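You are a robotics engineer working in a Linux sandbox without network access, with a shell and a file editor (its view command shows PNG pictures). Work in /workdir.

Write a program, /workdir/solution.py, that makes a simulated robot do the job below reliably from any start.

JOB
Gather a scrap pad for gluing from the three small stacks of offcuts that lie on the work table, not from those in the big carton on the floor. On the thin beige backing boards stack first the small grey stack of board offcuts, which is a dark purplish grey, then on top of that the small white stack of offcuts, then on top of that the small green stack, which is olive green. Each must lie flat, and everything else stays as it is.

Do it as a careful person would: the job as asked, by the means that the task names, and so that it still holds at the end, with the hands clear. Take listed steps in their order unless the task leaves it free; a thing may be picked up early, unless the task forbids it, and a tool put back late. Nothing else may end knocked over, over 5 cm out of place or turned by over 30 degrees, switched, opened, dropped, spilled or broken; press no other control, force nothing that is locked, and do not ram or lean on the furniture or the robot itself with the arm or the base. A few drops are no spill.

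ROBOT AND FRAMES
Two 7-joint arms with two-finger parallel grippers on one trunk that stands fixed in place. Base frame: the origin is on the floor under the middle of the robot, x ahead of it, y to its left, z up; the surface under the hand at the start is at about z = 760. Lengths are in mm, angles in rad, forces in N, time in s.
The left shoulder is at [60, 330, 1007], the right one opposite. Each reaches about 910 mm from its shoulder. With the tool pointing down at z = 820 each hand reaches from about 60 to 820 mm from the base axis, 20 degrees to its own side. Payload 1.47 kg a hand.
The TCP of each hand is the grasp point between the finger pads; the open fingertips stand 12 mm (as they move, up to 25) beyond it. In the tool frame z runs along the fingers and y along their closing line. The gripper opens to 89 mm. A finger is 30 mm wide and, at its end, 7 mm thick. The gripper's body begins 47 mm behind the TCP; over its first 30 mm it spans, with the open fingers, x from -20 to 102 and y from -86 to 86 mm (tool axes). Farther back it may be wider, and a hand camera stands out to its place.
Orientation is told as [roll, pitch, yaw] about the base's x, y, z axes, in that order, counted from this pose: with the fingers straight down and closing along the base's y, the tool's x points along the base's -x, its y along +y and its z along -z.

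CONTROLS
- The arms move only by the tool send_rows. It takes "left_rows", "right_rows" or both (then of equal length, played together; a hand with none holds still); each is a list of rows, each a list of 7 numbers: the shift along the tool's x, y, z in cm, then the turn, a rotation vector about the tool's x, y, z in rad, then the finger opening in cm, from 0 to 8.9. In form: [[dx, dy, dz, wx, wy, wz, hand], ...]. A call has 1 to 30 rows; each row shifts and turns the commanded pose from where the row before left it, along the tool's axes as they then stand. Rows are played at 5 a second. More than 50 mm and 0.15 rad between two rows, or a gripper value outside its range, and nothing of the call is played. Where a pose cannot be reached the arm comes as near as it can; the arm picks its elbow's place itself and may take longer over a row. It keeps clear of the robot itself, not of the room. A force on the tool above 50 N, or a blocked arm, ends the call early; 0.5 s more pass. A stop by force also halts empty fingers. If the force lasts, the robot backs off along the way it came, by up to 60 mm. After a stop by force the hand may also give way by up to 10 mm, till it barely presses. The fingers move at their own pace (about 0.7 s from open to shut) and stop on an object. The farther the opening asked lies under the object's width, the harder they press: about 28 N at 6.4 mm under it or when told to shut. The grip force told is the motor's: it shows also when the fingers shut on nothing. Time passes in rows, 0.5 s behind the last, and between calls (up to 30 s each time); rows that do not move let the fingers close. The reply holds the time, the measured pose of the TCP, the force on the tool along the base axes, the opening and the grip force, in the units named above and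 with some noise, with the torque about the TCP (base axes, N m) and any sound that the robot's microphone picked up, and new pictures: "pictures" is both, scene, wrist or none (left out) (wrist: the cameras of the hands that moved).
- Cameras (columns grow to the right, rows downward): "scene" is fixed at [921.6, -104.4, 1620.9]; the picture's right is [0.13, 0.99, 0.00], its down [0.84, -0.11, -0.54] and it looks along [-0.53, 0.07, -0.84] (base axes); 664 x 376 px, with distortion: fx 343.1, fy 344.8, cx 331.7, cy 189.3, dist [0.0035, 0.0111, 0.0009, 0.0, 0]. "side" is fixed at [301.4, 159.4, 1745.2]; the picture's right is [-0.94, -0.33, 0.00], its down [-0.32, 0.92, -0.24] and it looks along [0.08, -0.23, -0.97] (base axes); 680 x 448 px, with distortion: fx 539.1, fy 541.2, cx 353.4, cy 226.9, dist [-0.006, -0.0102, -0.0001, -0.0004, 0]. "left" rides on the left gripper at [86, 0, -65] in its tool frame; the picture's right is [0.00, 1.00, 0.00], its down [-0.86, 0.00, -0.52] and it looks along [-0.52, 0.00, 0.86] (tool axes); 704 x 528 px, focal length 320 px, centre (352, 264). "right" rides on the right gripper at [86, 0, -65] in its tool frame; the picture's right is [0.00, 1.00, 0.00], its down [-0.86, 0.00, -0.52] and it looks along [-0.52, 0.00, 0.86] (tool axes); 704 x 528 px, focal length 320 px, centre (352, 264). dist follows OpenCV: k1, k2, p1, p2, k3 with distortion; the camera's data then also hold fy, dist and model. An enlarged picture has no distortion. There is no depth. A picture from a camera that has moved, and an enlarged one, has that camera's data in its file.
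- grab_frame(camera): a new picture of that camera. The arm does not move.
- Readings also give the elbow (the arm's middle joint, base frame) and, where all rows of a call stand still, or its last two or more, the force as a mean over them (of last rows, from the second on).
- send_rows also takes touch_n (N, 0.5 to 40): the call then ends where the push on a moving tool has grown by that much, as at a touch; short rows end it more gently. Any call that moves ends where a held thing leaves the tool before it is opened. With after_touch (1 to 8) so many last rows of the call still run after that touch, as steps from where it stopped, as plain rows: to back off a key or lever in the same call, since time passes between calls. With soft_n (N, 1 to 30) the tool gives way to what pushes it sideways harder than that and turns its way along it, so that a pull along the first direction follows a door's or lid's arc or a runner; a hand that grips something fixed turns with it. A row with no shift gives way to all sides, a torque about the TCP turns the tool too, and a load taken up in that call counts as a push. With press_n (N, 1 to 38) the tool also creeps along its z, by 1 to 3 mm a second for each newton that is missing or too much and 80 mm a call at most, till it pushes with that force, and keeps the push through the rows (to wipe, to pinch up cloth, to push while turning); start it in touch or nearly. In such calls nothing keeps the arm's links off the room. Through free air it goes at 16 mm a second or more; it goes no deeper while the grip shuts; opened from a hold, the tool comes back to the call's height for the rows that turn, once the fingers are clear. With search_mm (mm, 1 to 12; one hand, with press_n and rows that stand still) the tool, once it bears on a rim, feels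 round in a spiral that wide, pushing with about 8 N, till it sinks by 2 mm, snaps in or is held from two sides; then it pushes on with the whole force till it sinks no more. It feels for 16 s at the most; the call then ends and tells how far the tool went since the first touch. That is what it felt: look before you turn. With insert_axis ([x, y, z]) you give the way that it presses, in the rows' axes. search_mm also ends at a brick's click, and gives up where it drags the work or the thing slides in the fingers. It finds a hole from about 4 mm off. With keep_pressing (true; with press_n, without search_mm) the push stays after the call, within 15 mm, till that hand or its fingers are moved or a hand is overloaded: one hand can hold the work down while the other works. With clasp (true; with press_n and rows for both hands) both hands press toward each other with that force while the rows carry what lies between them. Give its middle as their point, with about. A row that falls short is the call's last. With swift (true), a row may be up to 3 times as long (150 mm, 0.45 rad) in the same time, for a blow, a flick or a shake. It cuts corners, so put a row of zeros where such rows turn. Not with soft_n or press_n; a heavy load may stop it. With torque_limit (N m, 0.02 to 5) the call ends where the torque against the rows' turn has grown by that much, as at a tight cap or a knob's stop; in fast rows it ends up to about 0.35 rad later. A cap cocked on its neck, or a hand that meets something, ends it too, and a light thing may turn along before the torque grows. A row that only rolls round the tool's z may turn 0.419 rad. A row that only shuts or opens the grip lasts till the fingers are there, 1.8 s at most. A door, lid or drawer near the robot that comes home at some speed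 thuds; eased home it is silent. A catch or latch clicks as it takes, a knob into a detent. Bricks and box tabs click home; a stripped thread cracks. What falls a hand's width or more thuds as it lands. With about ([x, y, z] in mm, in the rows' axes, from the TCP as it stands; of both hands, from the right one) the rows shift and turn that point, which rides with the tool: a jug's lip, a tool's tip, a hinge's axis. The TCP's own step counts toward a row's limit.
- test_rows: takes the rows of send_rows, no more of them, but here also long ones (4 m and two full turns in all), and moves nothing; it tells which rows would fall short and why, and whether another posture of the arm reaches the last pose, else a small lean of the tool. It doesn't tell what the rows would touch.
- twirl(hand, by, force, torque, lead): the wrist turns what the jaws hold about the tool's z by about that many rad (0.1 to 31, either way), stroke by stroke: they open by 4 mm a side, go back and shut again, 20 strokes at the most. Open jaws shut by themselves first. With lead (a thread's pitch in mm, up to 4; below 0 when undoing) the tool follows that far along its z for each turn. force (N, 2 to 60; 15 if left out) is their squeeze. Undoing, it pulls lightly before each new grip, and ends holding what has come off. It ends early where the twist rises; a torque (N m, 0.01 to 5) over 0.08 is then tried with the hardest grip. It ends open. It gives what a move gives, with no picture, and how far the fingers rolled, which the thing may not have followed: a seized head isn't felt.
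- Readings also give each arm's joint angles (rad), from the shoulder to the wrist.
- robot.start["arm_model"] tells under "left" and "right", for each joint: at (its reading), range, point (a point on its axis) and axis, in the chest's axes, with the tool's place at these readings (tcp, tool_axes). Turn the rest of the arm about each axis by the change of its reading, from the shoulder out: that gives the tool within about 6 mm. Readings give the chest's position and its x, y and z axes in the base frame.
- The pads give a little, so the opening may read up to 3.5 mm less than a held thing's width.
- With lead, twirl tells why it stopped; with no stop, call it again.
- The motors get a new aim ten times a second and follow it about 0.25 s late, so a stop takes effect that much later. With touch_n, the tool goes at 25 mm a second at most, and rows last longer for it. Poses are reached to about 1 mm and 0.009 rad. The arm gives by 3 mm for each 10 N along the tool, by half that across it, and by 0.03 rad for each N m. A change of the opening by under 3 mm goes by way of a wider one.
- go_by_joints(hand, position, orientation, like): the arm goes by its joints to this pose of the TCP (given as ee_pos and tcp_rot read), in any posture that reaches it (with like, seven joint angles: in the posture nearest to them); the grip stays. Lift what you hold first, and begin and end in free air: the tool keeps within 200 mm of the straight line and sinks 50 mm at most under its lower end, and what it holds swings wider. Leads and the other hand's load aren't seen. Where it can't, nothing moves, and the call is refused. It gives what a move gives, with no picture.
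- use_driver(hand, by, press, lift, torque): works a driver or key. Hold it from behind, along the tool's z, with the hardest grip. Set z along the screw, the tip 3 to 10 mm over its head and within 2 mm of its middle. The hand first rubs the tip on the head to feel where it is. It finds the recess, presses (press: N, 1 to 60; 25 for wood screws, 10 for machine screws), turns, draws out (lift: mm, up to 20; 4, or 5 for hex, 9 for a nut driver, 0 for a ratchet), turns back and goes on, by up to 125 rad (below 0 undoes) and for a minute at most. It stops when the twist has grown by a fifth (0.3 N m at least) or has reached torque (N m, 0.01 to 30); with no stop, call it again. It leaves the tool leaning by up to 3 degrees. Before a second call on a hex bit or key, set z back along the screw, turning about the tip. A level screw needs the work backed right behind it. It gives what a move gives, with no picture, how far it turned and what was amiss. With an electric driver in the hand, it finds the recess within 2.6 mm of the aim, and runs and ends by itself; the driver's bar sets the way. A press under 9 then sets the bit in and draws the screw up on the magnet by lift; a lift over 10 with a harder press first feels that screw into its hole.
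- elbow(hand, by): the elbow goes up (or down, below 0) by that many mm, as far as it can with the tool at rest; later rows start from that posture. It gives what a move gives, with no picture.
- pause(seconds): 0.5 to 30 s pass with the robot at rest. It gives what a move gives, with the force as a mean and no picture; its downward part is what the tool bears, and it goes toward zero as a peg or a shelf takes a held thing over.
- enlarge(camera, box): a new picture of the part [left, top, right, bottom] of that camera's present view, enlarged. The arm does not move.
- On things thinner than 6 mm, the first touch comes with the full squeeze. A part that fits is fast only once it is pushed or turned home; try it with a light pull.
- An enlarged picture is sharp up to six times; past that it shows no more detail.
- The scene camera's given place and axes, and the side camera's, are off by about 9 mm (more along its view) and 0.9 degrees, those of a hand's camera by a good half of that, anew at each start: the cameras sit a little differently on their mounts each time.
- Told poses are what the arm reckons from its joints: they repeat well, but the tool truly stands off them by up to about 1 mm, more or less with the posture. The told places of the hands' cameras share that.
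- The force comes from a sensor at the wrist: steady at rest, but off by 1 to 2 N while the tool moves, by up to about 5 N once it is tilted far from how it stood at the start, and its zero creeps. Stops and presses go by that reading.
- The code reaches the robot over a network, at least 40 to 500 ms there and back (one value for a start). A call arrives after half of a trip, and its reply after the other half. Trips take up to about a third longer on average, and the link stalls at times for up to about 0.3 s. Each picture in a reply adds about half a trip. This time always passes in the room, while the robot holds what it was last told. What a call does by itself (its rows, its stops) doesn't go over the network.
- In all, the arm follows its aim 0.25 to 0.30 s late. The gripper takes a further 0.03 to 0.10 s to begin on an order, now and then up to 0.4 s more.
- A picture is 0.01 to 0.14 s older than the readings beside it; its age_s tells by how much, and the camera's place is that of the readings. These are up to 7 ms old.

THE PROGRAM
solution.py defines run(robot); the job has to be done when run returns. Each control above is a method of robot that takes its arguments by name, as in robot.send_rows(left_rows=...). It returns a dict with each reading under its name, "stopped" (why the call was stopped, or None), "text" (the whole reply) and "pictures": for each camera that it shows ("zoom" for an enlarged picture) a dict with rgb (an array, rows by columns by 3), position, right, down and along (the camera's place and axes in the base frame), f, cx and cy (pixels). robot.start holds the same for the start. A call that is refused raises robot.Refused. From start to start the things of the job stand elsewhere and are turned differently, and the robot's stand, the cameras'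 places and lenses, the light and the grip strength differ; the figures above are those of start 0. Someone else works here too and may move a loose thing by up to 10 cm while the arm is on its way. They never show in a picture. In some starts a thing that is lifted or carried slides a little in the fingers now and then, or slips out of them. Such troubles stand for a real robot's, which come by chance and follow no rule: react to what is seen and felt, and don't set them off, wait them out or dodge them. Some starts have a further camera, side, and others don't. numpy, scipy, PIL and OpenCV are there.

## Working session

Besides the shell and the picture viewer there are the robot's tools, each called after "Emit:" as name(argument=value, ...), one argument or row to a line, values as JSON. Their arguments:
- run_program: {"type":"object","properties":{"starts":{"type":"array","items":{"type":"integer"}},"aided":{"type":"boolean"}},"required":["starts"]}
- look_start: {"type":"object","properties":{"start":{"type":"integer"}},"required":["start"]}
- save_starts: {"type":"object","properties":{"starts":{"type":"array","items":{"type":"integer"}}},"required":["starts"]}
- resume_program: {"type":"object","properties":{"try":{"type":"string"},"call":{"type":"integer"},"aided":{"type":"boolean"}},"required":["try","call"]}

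Start 0 reads:
time: 0.0
left_ee_pos: [435.5, 156.3, 1065.1]
left_tcp_rot: [-0.002, -0.002, -0.002]
left_ft_force: [0.0, 0.0, 0.0]
left_ft_torque: [0.0, 0.0, 0.0]
left_gripper_width: 88.8
left_finger_force: 0.1
left_joint angles: [0.698, -0.232, -0.234, 1.997, -0.052, 1.368, -2.663]
left_elbow: [54.0, 350.8, 1304.0]
right_ee_pos: [440.2, -224.9, 1075.1]
right_tcp_rot: [-0.002, -0.002, 0.0]
right_ft_force: [0.0, 0.0, 0.0]
right_ft_torque: [0.0, 0.0, 0.0]
right_gripper_width: 88.8
right_finger_force: 0.0
right_joint angles: [1.667, -0.716, -0.981, 1.988, -0.579, 1.599, -2.339]
right_elbow: [120.1, -495.0, 1247.0]
chest position: [0.1, -0.0, 1007.0]
chest axes: [[1.0, -0.0002, 0.0], [0.0002, 1.0, 0.0], [0.0, 0.0, 1.0]]
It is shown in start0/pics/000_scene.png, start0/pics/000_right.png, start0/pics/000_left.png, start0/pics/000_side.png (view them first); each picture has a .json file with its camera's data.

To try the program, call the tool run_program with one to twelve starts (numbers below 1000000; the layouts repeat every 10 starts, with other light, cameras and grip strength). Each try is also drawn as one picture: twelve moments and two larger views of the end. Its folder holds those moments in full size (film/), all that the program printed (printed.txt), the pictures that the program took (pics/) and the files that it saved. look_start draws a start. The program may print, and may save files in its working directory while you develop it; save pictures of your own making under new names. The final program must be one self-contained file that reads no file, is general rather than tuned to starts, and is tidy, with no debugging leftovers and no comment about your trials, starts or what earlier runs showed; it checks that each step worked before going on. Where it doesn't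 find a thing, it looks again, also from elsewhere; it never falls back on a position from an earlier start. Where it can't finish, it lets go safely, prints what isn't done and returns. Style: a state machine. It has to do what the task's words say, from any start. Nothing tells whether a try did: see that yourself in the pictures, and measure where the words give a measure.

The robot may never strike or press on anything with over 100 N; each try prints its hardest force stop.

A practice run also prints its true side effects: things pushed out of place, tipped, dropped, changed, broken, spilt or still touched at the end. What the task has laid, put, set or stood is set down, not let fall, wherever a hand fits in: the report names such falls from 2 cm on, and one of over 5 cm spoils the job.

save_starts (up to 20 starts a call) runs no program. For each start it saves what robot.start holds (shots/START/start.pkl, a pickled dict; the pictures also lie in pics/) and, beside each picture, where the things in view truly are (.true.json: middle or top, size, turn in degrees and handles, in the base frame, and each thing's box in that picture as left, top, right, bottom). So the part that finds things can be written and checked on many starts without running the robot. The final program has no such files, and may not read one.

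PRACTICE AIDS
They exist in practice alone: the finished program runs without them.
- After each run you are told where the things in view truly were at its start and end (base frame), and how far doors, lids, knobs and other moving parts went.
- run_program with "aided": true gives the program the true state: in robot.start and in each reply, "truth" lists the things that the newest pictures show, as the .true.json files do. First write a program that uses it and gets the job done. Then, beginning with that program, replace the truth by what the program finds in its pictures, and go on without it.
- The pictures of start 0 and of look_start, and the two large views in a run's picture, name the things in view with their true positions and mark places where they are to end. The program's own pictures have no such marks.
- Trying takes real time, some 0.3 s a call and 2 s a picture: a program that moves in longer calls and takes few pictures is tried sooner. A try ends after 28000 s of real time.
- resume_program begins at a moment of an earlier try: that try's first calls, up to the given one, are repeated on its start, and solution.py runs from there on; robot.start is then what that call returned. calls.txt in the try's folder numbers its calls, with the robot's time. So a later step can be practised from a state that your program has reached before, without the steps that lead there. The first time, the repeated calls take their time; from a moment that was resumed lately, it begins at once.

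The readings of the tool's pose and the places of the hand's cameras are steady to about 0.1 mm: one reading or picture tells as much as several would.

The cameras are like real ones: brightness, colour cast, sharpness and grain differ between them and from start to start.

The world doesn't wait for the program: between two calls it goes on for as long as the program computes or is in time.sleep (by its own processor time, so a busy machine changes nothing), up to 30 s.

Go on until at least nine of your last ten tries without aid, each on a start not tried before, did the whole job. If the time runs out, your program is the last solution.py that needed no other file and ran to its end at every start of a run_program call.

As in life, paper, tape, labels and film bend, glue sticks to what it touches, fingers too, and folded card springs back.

```bash
cd /workdir; ls -laR . | head -50; cat start0/pics/*.json; nproc; python3 -c "import cv2, numpy, scipy; print(cv2.__version__, numpy.__version__, scipy.__version__)"; pip list 2>/dev/null
```

```text
.:
total 16
drwxr-xr-x  4 agent agent 4096 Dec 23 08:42 .
drwxr-xr-x 22 root  root  4096 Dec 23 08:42 ..
drwxr-xr-x  2 agent agent 4096 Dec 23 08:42 pics
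drwxr-xr-x  3 agent agent 4096 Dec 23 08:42 start0

./pics:
total 8
drwxr-xr-x 2 agent agent 4096 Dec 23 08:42 .
drwxr-xr-x 4 agent agent 4096 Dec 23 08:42 ..

./start0:
total 12
drwxr-xr-x 3 agent agent 4096 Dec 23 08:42 .
drwxr-xr-x 4 agent agent 4096 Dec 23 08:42 ..
drwxr-xr-x 2 agent agent 4096 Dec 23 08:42 pics

./start0/pics:
total 1984
drwxr-xr-x 2 agent agent   4096 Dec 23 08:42 .
drwxr-xr-x 3 agent agent   4096 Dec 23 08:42 ..
-rw-r--r-- 1 agent agent    194 Jan  1  1970 000_left.json
-rw-r--r-- 1 agent agent 638885 Jan  1  1970 000_left.png
-rw-r--r-- 1 agent agent    196 Jan  1  1970 000_right.json
-rw-r--r-- 1 agent agent 503870 Jan  1  1970 000_right.png
-rw-r--r-- 1 agent agent    269 Jan  1  1970 000_scene.json
-rw-r--r-- 1 agent agent 394897 Jan  1  1970 000_scene.png
-rw-r--r-- 1 agent agent    277 Jan  1  1970 000_side.json
-rw-r--r-- 1 agent agent 460325 Jan  1  1970 000_side.png
{"position": [349.1, 157.2, 1129.7], "right": [0.0023, 1.0, -0.001], "down": [0.8546, -0.0014, 0.5193], "along": [0.5193, -0.0021, -0.8546], "f": 320.2, "cx": 352.0, "cy": 264.0, "age_s": 0.107}{"position": [353.3, -224.7, 1139.6], "right": [0.0012, 1.0, -0.0004], "down": [0.8544, -0.0008, 0.5196], "along": [0.5196, -0.0009, -0.8544], "f": 320.2, "cx": 352.0, "cy": 264.0, "age_s": 0.079}{"position": [921.6, -104.4, 1620.9], "right": [0.1343, 0.9909, 0.0], "down": [0.8366, -0.1134, -0.5359], "along": [-0.5311, 0.072, -0.8443], "f": 343.1, "cx": 331.7, "cy": 189.3, "fy": 344.8, "dist": [0.0035, 0.0111, 0.0009, 0.0, 0], "model": "radial", "age_s": 0.084}{"position": [301.4, 159.4, 1745.2], "right": [-0.9441, -0.3298, 0.0], "down": [-0.3201, 0.9163, -0.2407], "along": [0.0794, -0.2273, -0.9706], "f": 539.1, "cx": 353.4, "cy": 226.9, "fy": 541.2, "dist": [-0.006, -0.0102, -0.0001,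 -0.0004, 0], "model": "radial", "age_s": 0.109}2
4.12.0 2.3.5 1.16.1
```

View /workdir/start0/pics/000_scene.png

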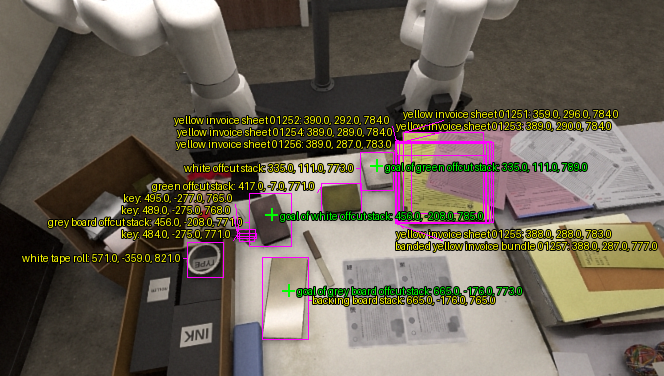

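View /workdir/start0/pics/000_right.png

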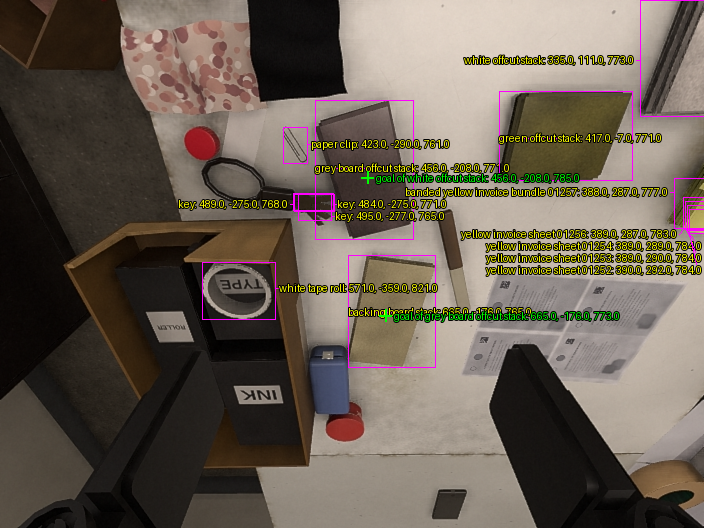

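View /workdir/start0/pics/000_left.png

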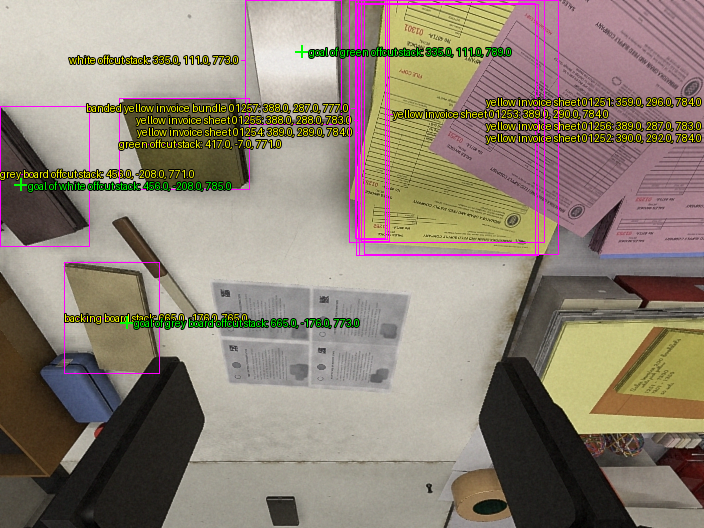

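View /workdir/start0/pics/000_side.png

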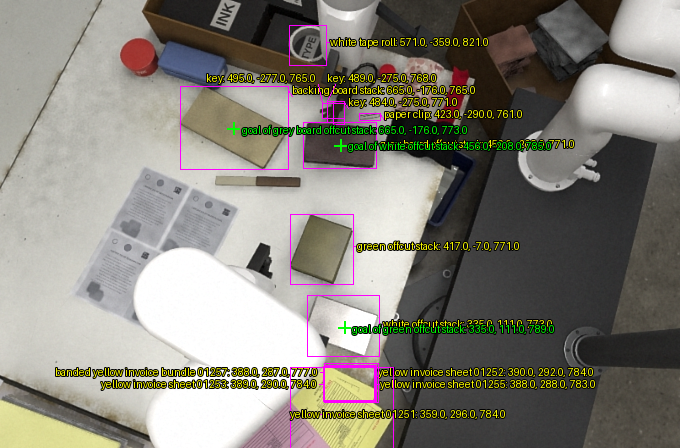

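Emit:
save_starts(
  starts=[0,1,2,3,4,5,6,7,8,9,10,11,12,13,14,15,16,17,18,19],
)

```text
shots/0: start.pkl, pics/000_scene.true.json, pics/000_right.true.json, pics/000_left.true.json, pics/000_side.true.json
shots/1: start.pkl, pics/000_scene.true.json, pics/000_right.true.json, pics/000_left.true.json, pics/000_side.true.json
shots/2: start.pkl, pics/000_scene.true.json, pics/000_right.true.json, pics/000_left.true.json, pics/000_side.true.json
shots/3: start.pkl, pics/000_scene.true.json, pics/000_right.true.json, pics/000_left.true.json, pics/000_side.true.json
shots/4: start.pkl, pics/000_scene.true.json, pics/000_right.true.json, pics/000_left.true.json, pics/000_side.true.json
shots/5: start.pkl, pics/000_scene.true.json, pics/000_right.true.json, pics/000_left.true.json, pics/000_side.true.json
shots/6: start.pkl, pics/000_scene.true.json, pics/000_right.true.json, pics/000_left.true.json, pics/000_side.true.json
shots/7: start.pkl, pics/000_scene.true.json, pics/000_right.true.json, pics/000_left.true.json, pics/000_side.true.json
shots/8: start.pkl, pics/000_scene.true.json, pics/000_right.true.json, pics/000_left.true.json, pics/000_side.true.json
shots/9: start.pkl, pics/000_scene.true.json, pics/000_right.true.json, pics/000_left.true.json, pics/000_side.true.json
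shots/10: start.pkl, pics/000_scene.true.json, pics/000_right.true.json, pics/000_left.true.json, pics/000_side.true.json
shots/11: start.pkl, pics/000_scene.true.json, pics/000_right.true.json, pics/000_left.true.json, pics/000_side.true.json
shots/12: start.pkl, pics/000_scene.true.json, pics/000_right.true.json, pics/000_left.true.json, pics/000_side.true.json
shots/13: start.pkl, pics/000_scene.true.json, pics/000_right.true.json, pics/000_left.true.json, pics/000_side.true.json
shots/14: start.pkl, pics/000_scene.true.json, pics/000_right.true.json, pics/000_left.true.json, pics/000_side.true.json
shots/15: start.pkl, pics/000_scene.true.json, pics/000_right.true.json, pics/000_left.true.json, pics/000_side.true.json
shots/16: start.pkl, pics/000_scene.true.json, pics/000_right.true.json, pics/000_left.true.json, pics/000_side.true.json
shots/17: start.pkl, pics/000_scene.true.json, pics/000_right.true.json, pics/000_left.true.json, pics/000_side.true.json
shots/18: start.pkl, pics/000_scene.true.json, pics/000_right.true.json, pics/000_left.true.json, pics/000_side.true.json
shots/19: start.pkl, pics/000_scene.true.json, pics/000_right.true.json, pics/000_left.true.json, pics/000_side.true.json
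```

```bash
cd /workdir; ls shots/0 shots/0/pics; cat shots/0/pics/000_scene.true.json; echo; python3 -c "
import pickle
s=pickle.load(open('shots/0/start.pkl','rb'))
for k,v in s.items():
    if k=='pictures':
        for c,p in v.items(): print(c,{a:(b.shape if a=='rgb' else b) for a,b in p.items()})
    else: print(k,':',v)
"
```

```text
shots/0:
pics
start.pkl

shots/0/pics:
000_left.json
000_left.png
000_left.true.json
000_right.json
000_right.png
000_right.true.json
000_scene.json
000_scene.png
000_scene.true.json
000_side.json
000_side.png
000_side.true.json
{"time_s": 0.0, "things": [{"name": "grey board offcut stack", "centre": [456.0, -208.0, 771.0], "size": [130.0, 70.0, 22.0], "yaw": 15.0, "tilt": 0, "foot_top_z": [760.0, 782.0], "box": [249, 193, 291, 246]}, {"name": "backing board stack", "centre": [665.0, -176.0, 765.0], "size": [88.0, 190.0, 10.0], "yaw": -99.0, "tilt": 0, "foot_top_z": [760.0, 770.0], "box": [262, 257, 308, 339]}, {"name": "white offcut stack", "centre": [335.0, 111.0, 773.0], "size": [110.0, 70.0, 26.0], "yaw": -179.0, "tilt": 0, "foot_top_z": [760.0, 786.0], "box": [360, 152, 393, 190]}, {"name": "green offcut stack", "centre": [417.0, -7.0, 771.0], "size": [80.0, 100.0, 22.0], "yaw": 0.0, "tilt": 0, "foot_top_z": [760.0, 782.0], "box": [321, 183, 361, 216]}, {"name": "key", "centre": [484.0, -275.0, 771.0], "moves": "turns", "axis": [0.0, 0.0, 1.0], "pivot": [486.0, -291.0, 771.0], "now": 0.0, "shut_open": [0.0, 40.0], "box": [237, 229, 255, 236]}, {"name": "yellow invoice sheet 01256", "centre": [389.0, 287.0, 783.0], "corners": [[538.0, 381.0, 783.0], [261.0, 408.0, 783.0], [240.0, 193.0, 783.0], [518.0, 166.0, 783.0]], "top_z": 783.0, "own_corners": [[261.0, 408.0, 783.0], [240.0, 193.0, 783.0], [518.0, 166.0, 783.0], [538.0, 381.0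, 783.0]], "lies_open": 1.0, "box": [398, 155, 485, 222]}, {"name": "yellow invoice sheet 01254", "centre": [389.0, 289.0, 784.0], "corners": [[538.0, 384.0, 784.0], [260.0, 409.0, 784.0], [240.0, 194.0, 784.0], [518.0, 168.0, 784.0]], "top_z": 784.0, "own_corners": [[260.0, 409.0, 784.0], [240.0, 194.0, 784.0], [518.0, 168.0, 784.0], [538.0, 384.0, 784.0]], "lies_open": 1.0, "box": [399, 141, 491, 222]}, {"name": "yellow invoice sheet 01255", "centre": [388.0, 288.0, 783.0], "corners": [[536.0, 383.0, 783.0], [259.0, 408.0, 783.0], [240.0, 193.0, 783.0], [518.0, 168.0, 783.0]], "top_z": 783.0, "own_corners": [[259.0, 408.0, 783.0], [240.0, 193.0, 783.0], [518.0, 168.0, 783.0], [536.0, 383.0, 783.0]], "lies_open": 1.0, "box": [396, 141, 411, 220]}, {"name": "yellow invoice sheet 01253", "centre": [389.0, 290.0, 784.0], "corners": [[537.0, 386.0, 784.0], [259.0, 409.0, 784.0], [241.0, 193.0, 784.0], [519.0, 171.0, 784.0]], "top_z": 784.0, "own_corners": [[259.0, 409.0, 784.0], [241.0, 193.0, 784.0], [519.0, 171.0, 784.0], [537.0, 386.0, 784.0]], "lies_open": 1.0, "box": [396, 143, 486, 222]}, {"name": "key", "centre": [489.0, -275.0, 768.0], "moves": "turns", "axis": [0.0, 0.0, 1.0], "pivot": [486.0, -291.0, 768.0], "now": 0.0, "shut_open": [0.0, 60.0], "box": [237, 233, 256, 238]}, {"name": "yellow invoice sheet 01252", "centre": [390.0, 292.0, 784.0], "corners": [[537.0, 390.0, 784.0], [258.0, 409.0, 784.0], [243.0, 194.0, 784.0], [522.0, 174.0, 784.0]], "top_z": 784.0, "own_corners": [[258.0, 409.0, 784.0], [243.0, 194.0, 784.0], [522.0, 174.0, 784.0], [537.0, 390.0, 784.0]], "lies_open": 1.0, "box": [396, 142, 493, 222]}, {"name": "white tape roll", "centre": [571.0, -359.0, 821.0], "size": [78.0, 78.0, 24.0], "yaw": -90.0, "tilt": 0, "foot_top_z": [809.0, 833.0], "box":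 [187, 242, 223, 277]}, {"name": "key", "centre": [495.0, -277.0, 765.0], "moves": "turns", "axis": [0.0, 0.0, 1.0], "pivot": [486.0, -291.0, 765.0], "now": 0.0, "shut_open": [0.0, 80.0], "box": [239, 236, 254, 241]}, {"name": "banded yellow invoice bundle 01257", "centre": [388.0, 287.0, 777.0], "size": [219.0, 279.0, 11.0], "yaw": -96.0, "tilt": 0, "foot_top_z": [772.0, 783.0], "box": [395, 141, 489, 223]}, {"name": "paper clip", "centre": [423.0, -290.0, 761.0], "size": [41.0, 10.0, 1.0], "yaw": -150.0, "tilt": 0, "foot_top_z": [760.0, 761.0]}, {"name": "yellow invoice sheet 01251", "centre": [359.0, 296.0, 784.0], "corners": [[520.0, 367.0, 785.0], [250.0, 434.0, 784.0], [198.0, 225.0, 777.0], [468.0, 158.0, 785.0]], "top_z": 785.0, "own_corners": [[250.0, 434.0, 784.0], [198.0, 225.0, 777.0], [468.0, 158.0, 785.0], [520.0, 367.0, 785.0]], "lies_open": 1.0, "box": [403, 132, 483, 213]}]}
stopped : None
text : time: 0.0
left_ee_pos: [435.5, 156.3, 1065.1]
left_tcp_rot: [-0.002, -0.002, -0.002]
left_ft_force: [0.0, 0.0, 0.0]
left_ft_torque: [0.0, 0.0, 0.0]
left_gripper_width: 88.8
left_finger_force: 0.1
left_joint angles: [0.698, -0.232, -0.234, 1.997, -0.052, 1.368, -2.663]
left_elbow: [54.0, 350.8, 1304.0]
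right_ee_pos: [440.2, -224.9, 1075.1]
right_tcp_rot: [-0.002, -0.002, 0.0]
right_ft_force: [0.0, 0.0, 0.0]
right_ft_torque: [0.0, 0.0, 0.0]
right_gripper_width: 88.8
right_finger_force: 0.0
right_joint angles: [1.667, -0.716, -0.981, 1.988, -0.579, 1.599, -2.339]
right_elbow: [120.1, -495.0, 1247.0]
chest position: [0.1, -0.0, 1007.0]
chest axes: [[1.0, -0.0002, 0.0], [0.0002, 1.0, 0.0], [0.0, 0.0, 1.0]]
time : 0.0
left_ee_pos : [435.5, 156.3, 1065.1]
left_tcp_rot : [-0.002, -0.002, -0.002]
left_ft_force : [0.0, 0.0, 0.0]
left_ft_torque : [0.0, 0.0, 0.0]
left_gripper_width : 88.8
left_finger_force : 0.1
left_joint angles : [0.698, -0.232, -0.234, 1.997, -0.052, 1.368, -2.663]
left_elbow : [54.0, 350.8, 1304.0]
right_ee_pos : [440.2, -224.9, 1075.1]
right_tcp_rot : [-0.002, -0.002, 0.0]
right_ft_force : [0.0, 0.0, 0.0]
right_ft_torque : [0.0, 0.0, 0.0]
right_gripper_width : 88.8
right_finger_force : 0.0
right_joint angles : [1.667, -0.716, -0.981, 1.988, -0.579, 1.599, -2.339]
right_elbow : [120.1, -495.0, 1247.0]
chest position : [0.1, -0.0, 1007.0]
chest axes : [[1.0, -0.0002, 0.0], [0.0002, 1.0, 0.0], [0.0, 0.0, 1.0]]
scene {'position': array([ 921.6, -104.4, 1620.9]), 'right': array([0.1343, 0.9909, 0.    ]), 'down': array([ 0.8366, -0.1134, -0.5359]), 'along': array([-0.5311,  0.072 , -0.8443]), 'f': 343.1, 'cx': 331.7, 'cy': 189.3, 'fy': 344.8, 'dist': array([0.0035, 0.0111, 0.0009, 0.    , 0.    ]), 'model': 'radial', 'age_s': 0.084, 'rgb': (376, 664, 3)}
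right {'position': array([ 353.3, -224.7, 1139.6]), 'right': array([ 1.2e-03,  1.0e+00, -4.0e-04]), 'down': array([ 8.544e-01, -8.000e-04,  5.196e-01]), 'along': array([ 0.5196, -0.0009, -0.8544]), 'f': 320.2, 'cx': 352.0, 'cy': 264.0, 'age_s': 0.079, 'rgb': (528, 704, 3)}
left {'position': array([ 349.1,  157.2, 1129.7]), 'right': array([ 0.0023,  1.    , -0.001 ]), 'down': array([ 0.8546, -0.0014,  0.5193]), 'along': array([ 0.5193, -0.0021, -0.8546]), 'f': 320.2, 'cx': 352.0, 'cy': 264.0, 'age_s': 0.107, 'rgb': (528, 704, 3)}
side {'position': array([ 301.4,  159.4, 1745.2]), 'right': array([-0.9441, -0.3298,  0.    ]), 'down': array([-0.3201,  0.9163, -0.2407]), 'along': array([ 0.0794, -0.2273, -0.9706]), 'f': 539.1, 'cx': 353.4, 'cy': 226.9, 'fy': 541.2, 'dist': array([-0.006 , -0.0102, -0.0001, -0.0004,  0.    ]), 'model': 'radial', 'age_s': 0.109, 'rgb': (448, 680, 3)}
arm_model : {'left': {'at': [0.69761, -0.23143, -0.23422, 1.99648, -0.05323, 1.36834, -2.66302], 'range': [[-3.05433, 3.05433], [-2.02458, 2.05949], [-3.05433, 3.05433], [-0.05236, 3.15905], [-3.05433, 3.05433], [-1.65806, 3.10669], [-3.05433, 3.05433]], 'point': [[60.0, 330.0, 0.0], [60.0, 330.0, 0.0], [8.5, 373.2, 285.2], [54.4, 350.6, 296.9], [367.7, 192.1, 304.7], [367.7, 192.1, 304.7], [435.3, 156.8, 207.9]], 'axis': [[0.0, 0.0, -1.0], [0.6424, 0.7664, 0.0], [0.1758, -0.1474, -0.9733], [0.4517, 0.8906, -0.0533], [-0.8692, 0.4528, 0.1987], [0.4618, 0.887, -0.0012], [-0.0016, 0.0021, 1.0]], 'slides': [False, False, False, False, False, False, False], 'tcp': [435.5, 156.5, 58.1], 'tool_axes': [[-1.0, 0.0015, -0.0016], [0.0015, 1.0, -0.0021], [0.0016, -0.0021, -1.0]]}, 'right': {'at': [1.66766, -0.71506, -0.98175, 1.98741, -0.57945, 1.5982, -2.33804], 'range': [[-3.05433, 3.05433], [-2.02458, 2.05949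], [-3.05433, 3.05433], [-0.05236, 3.15905], [-3.05433, 3.05433], [-1.65806, 3.10669], [-3.05433, 3.05433]], 'point': [[60.0, -330.0, 0.0], [60.0, -330.0, 0.0], [78.6, -521.2, 221.2], [119.9, -495.1, 240.3], [386.8, -279.3, 314.7], [386.8, -279.3, 314.7], [439.7, -224.8, 217.8]], 'axis': [[0.0, 0.0, 1.0], [-0.9953, -0.0967, 0.0], [0.0634, -0.6527, 0.755], [-0.6137, 0.5711, 0.5452], [0.694, 0.7194, 0.0276], [-0.7197, 0.6943, -0.0026], [0.002, -0.0016, -1.0]], 'slides': [False, False, False, False, False, False, False], 'tcp': [440.0, -225.0, 68.0], 'tool_axes': [[-1.0, 0.0002, -0.002], [0.0002, 1.0, -0.0016], [0.002, -0.0016, -1.0]]}}
```

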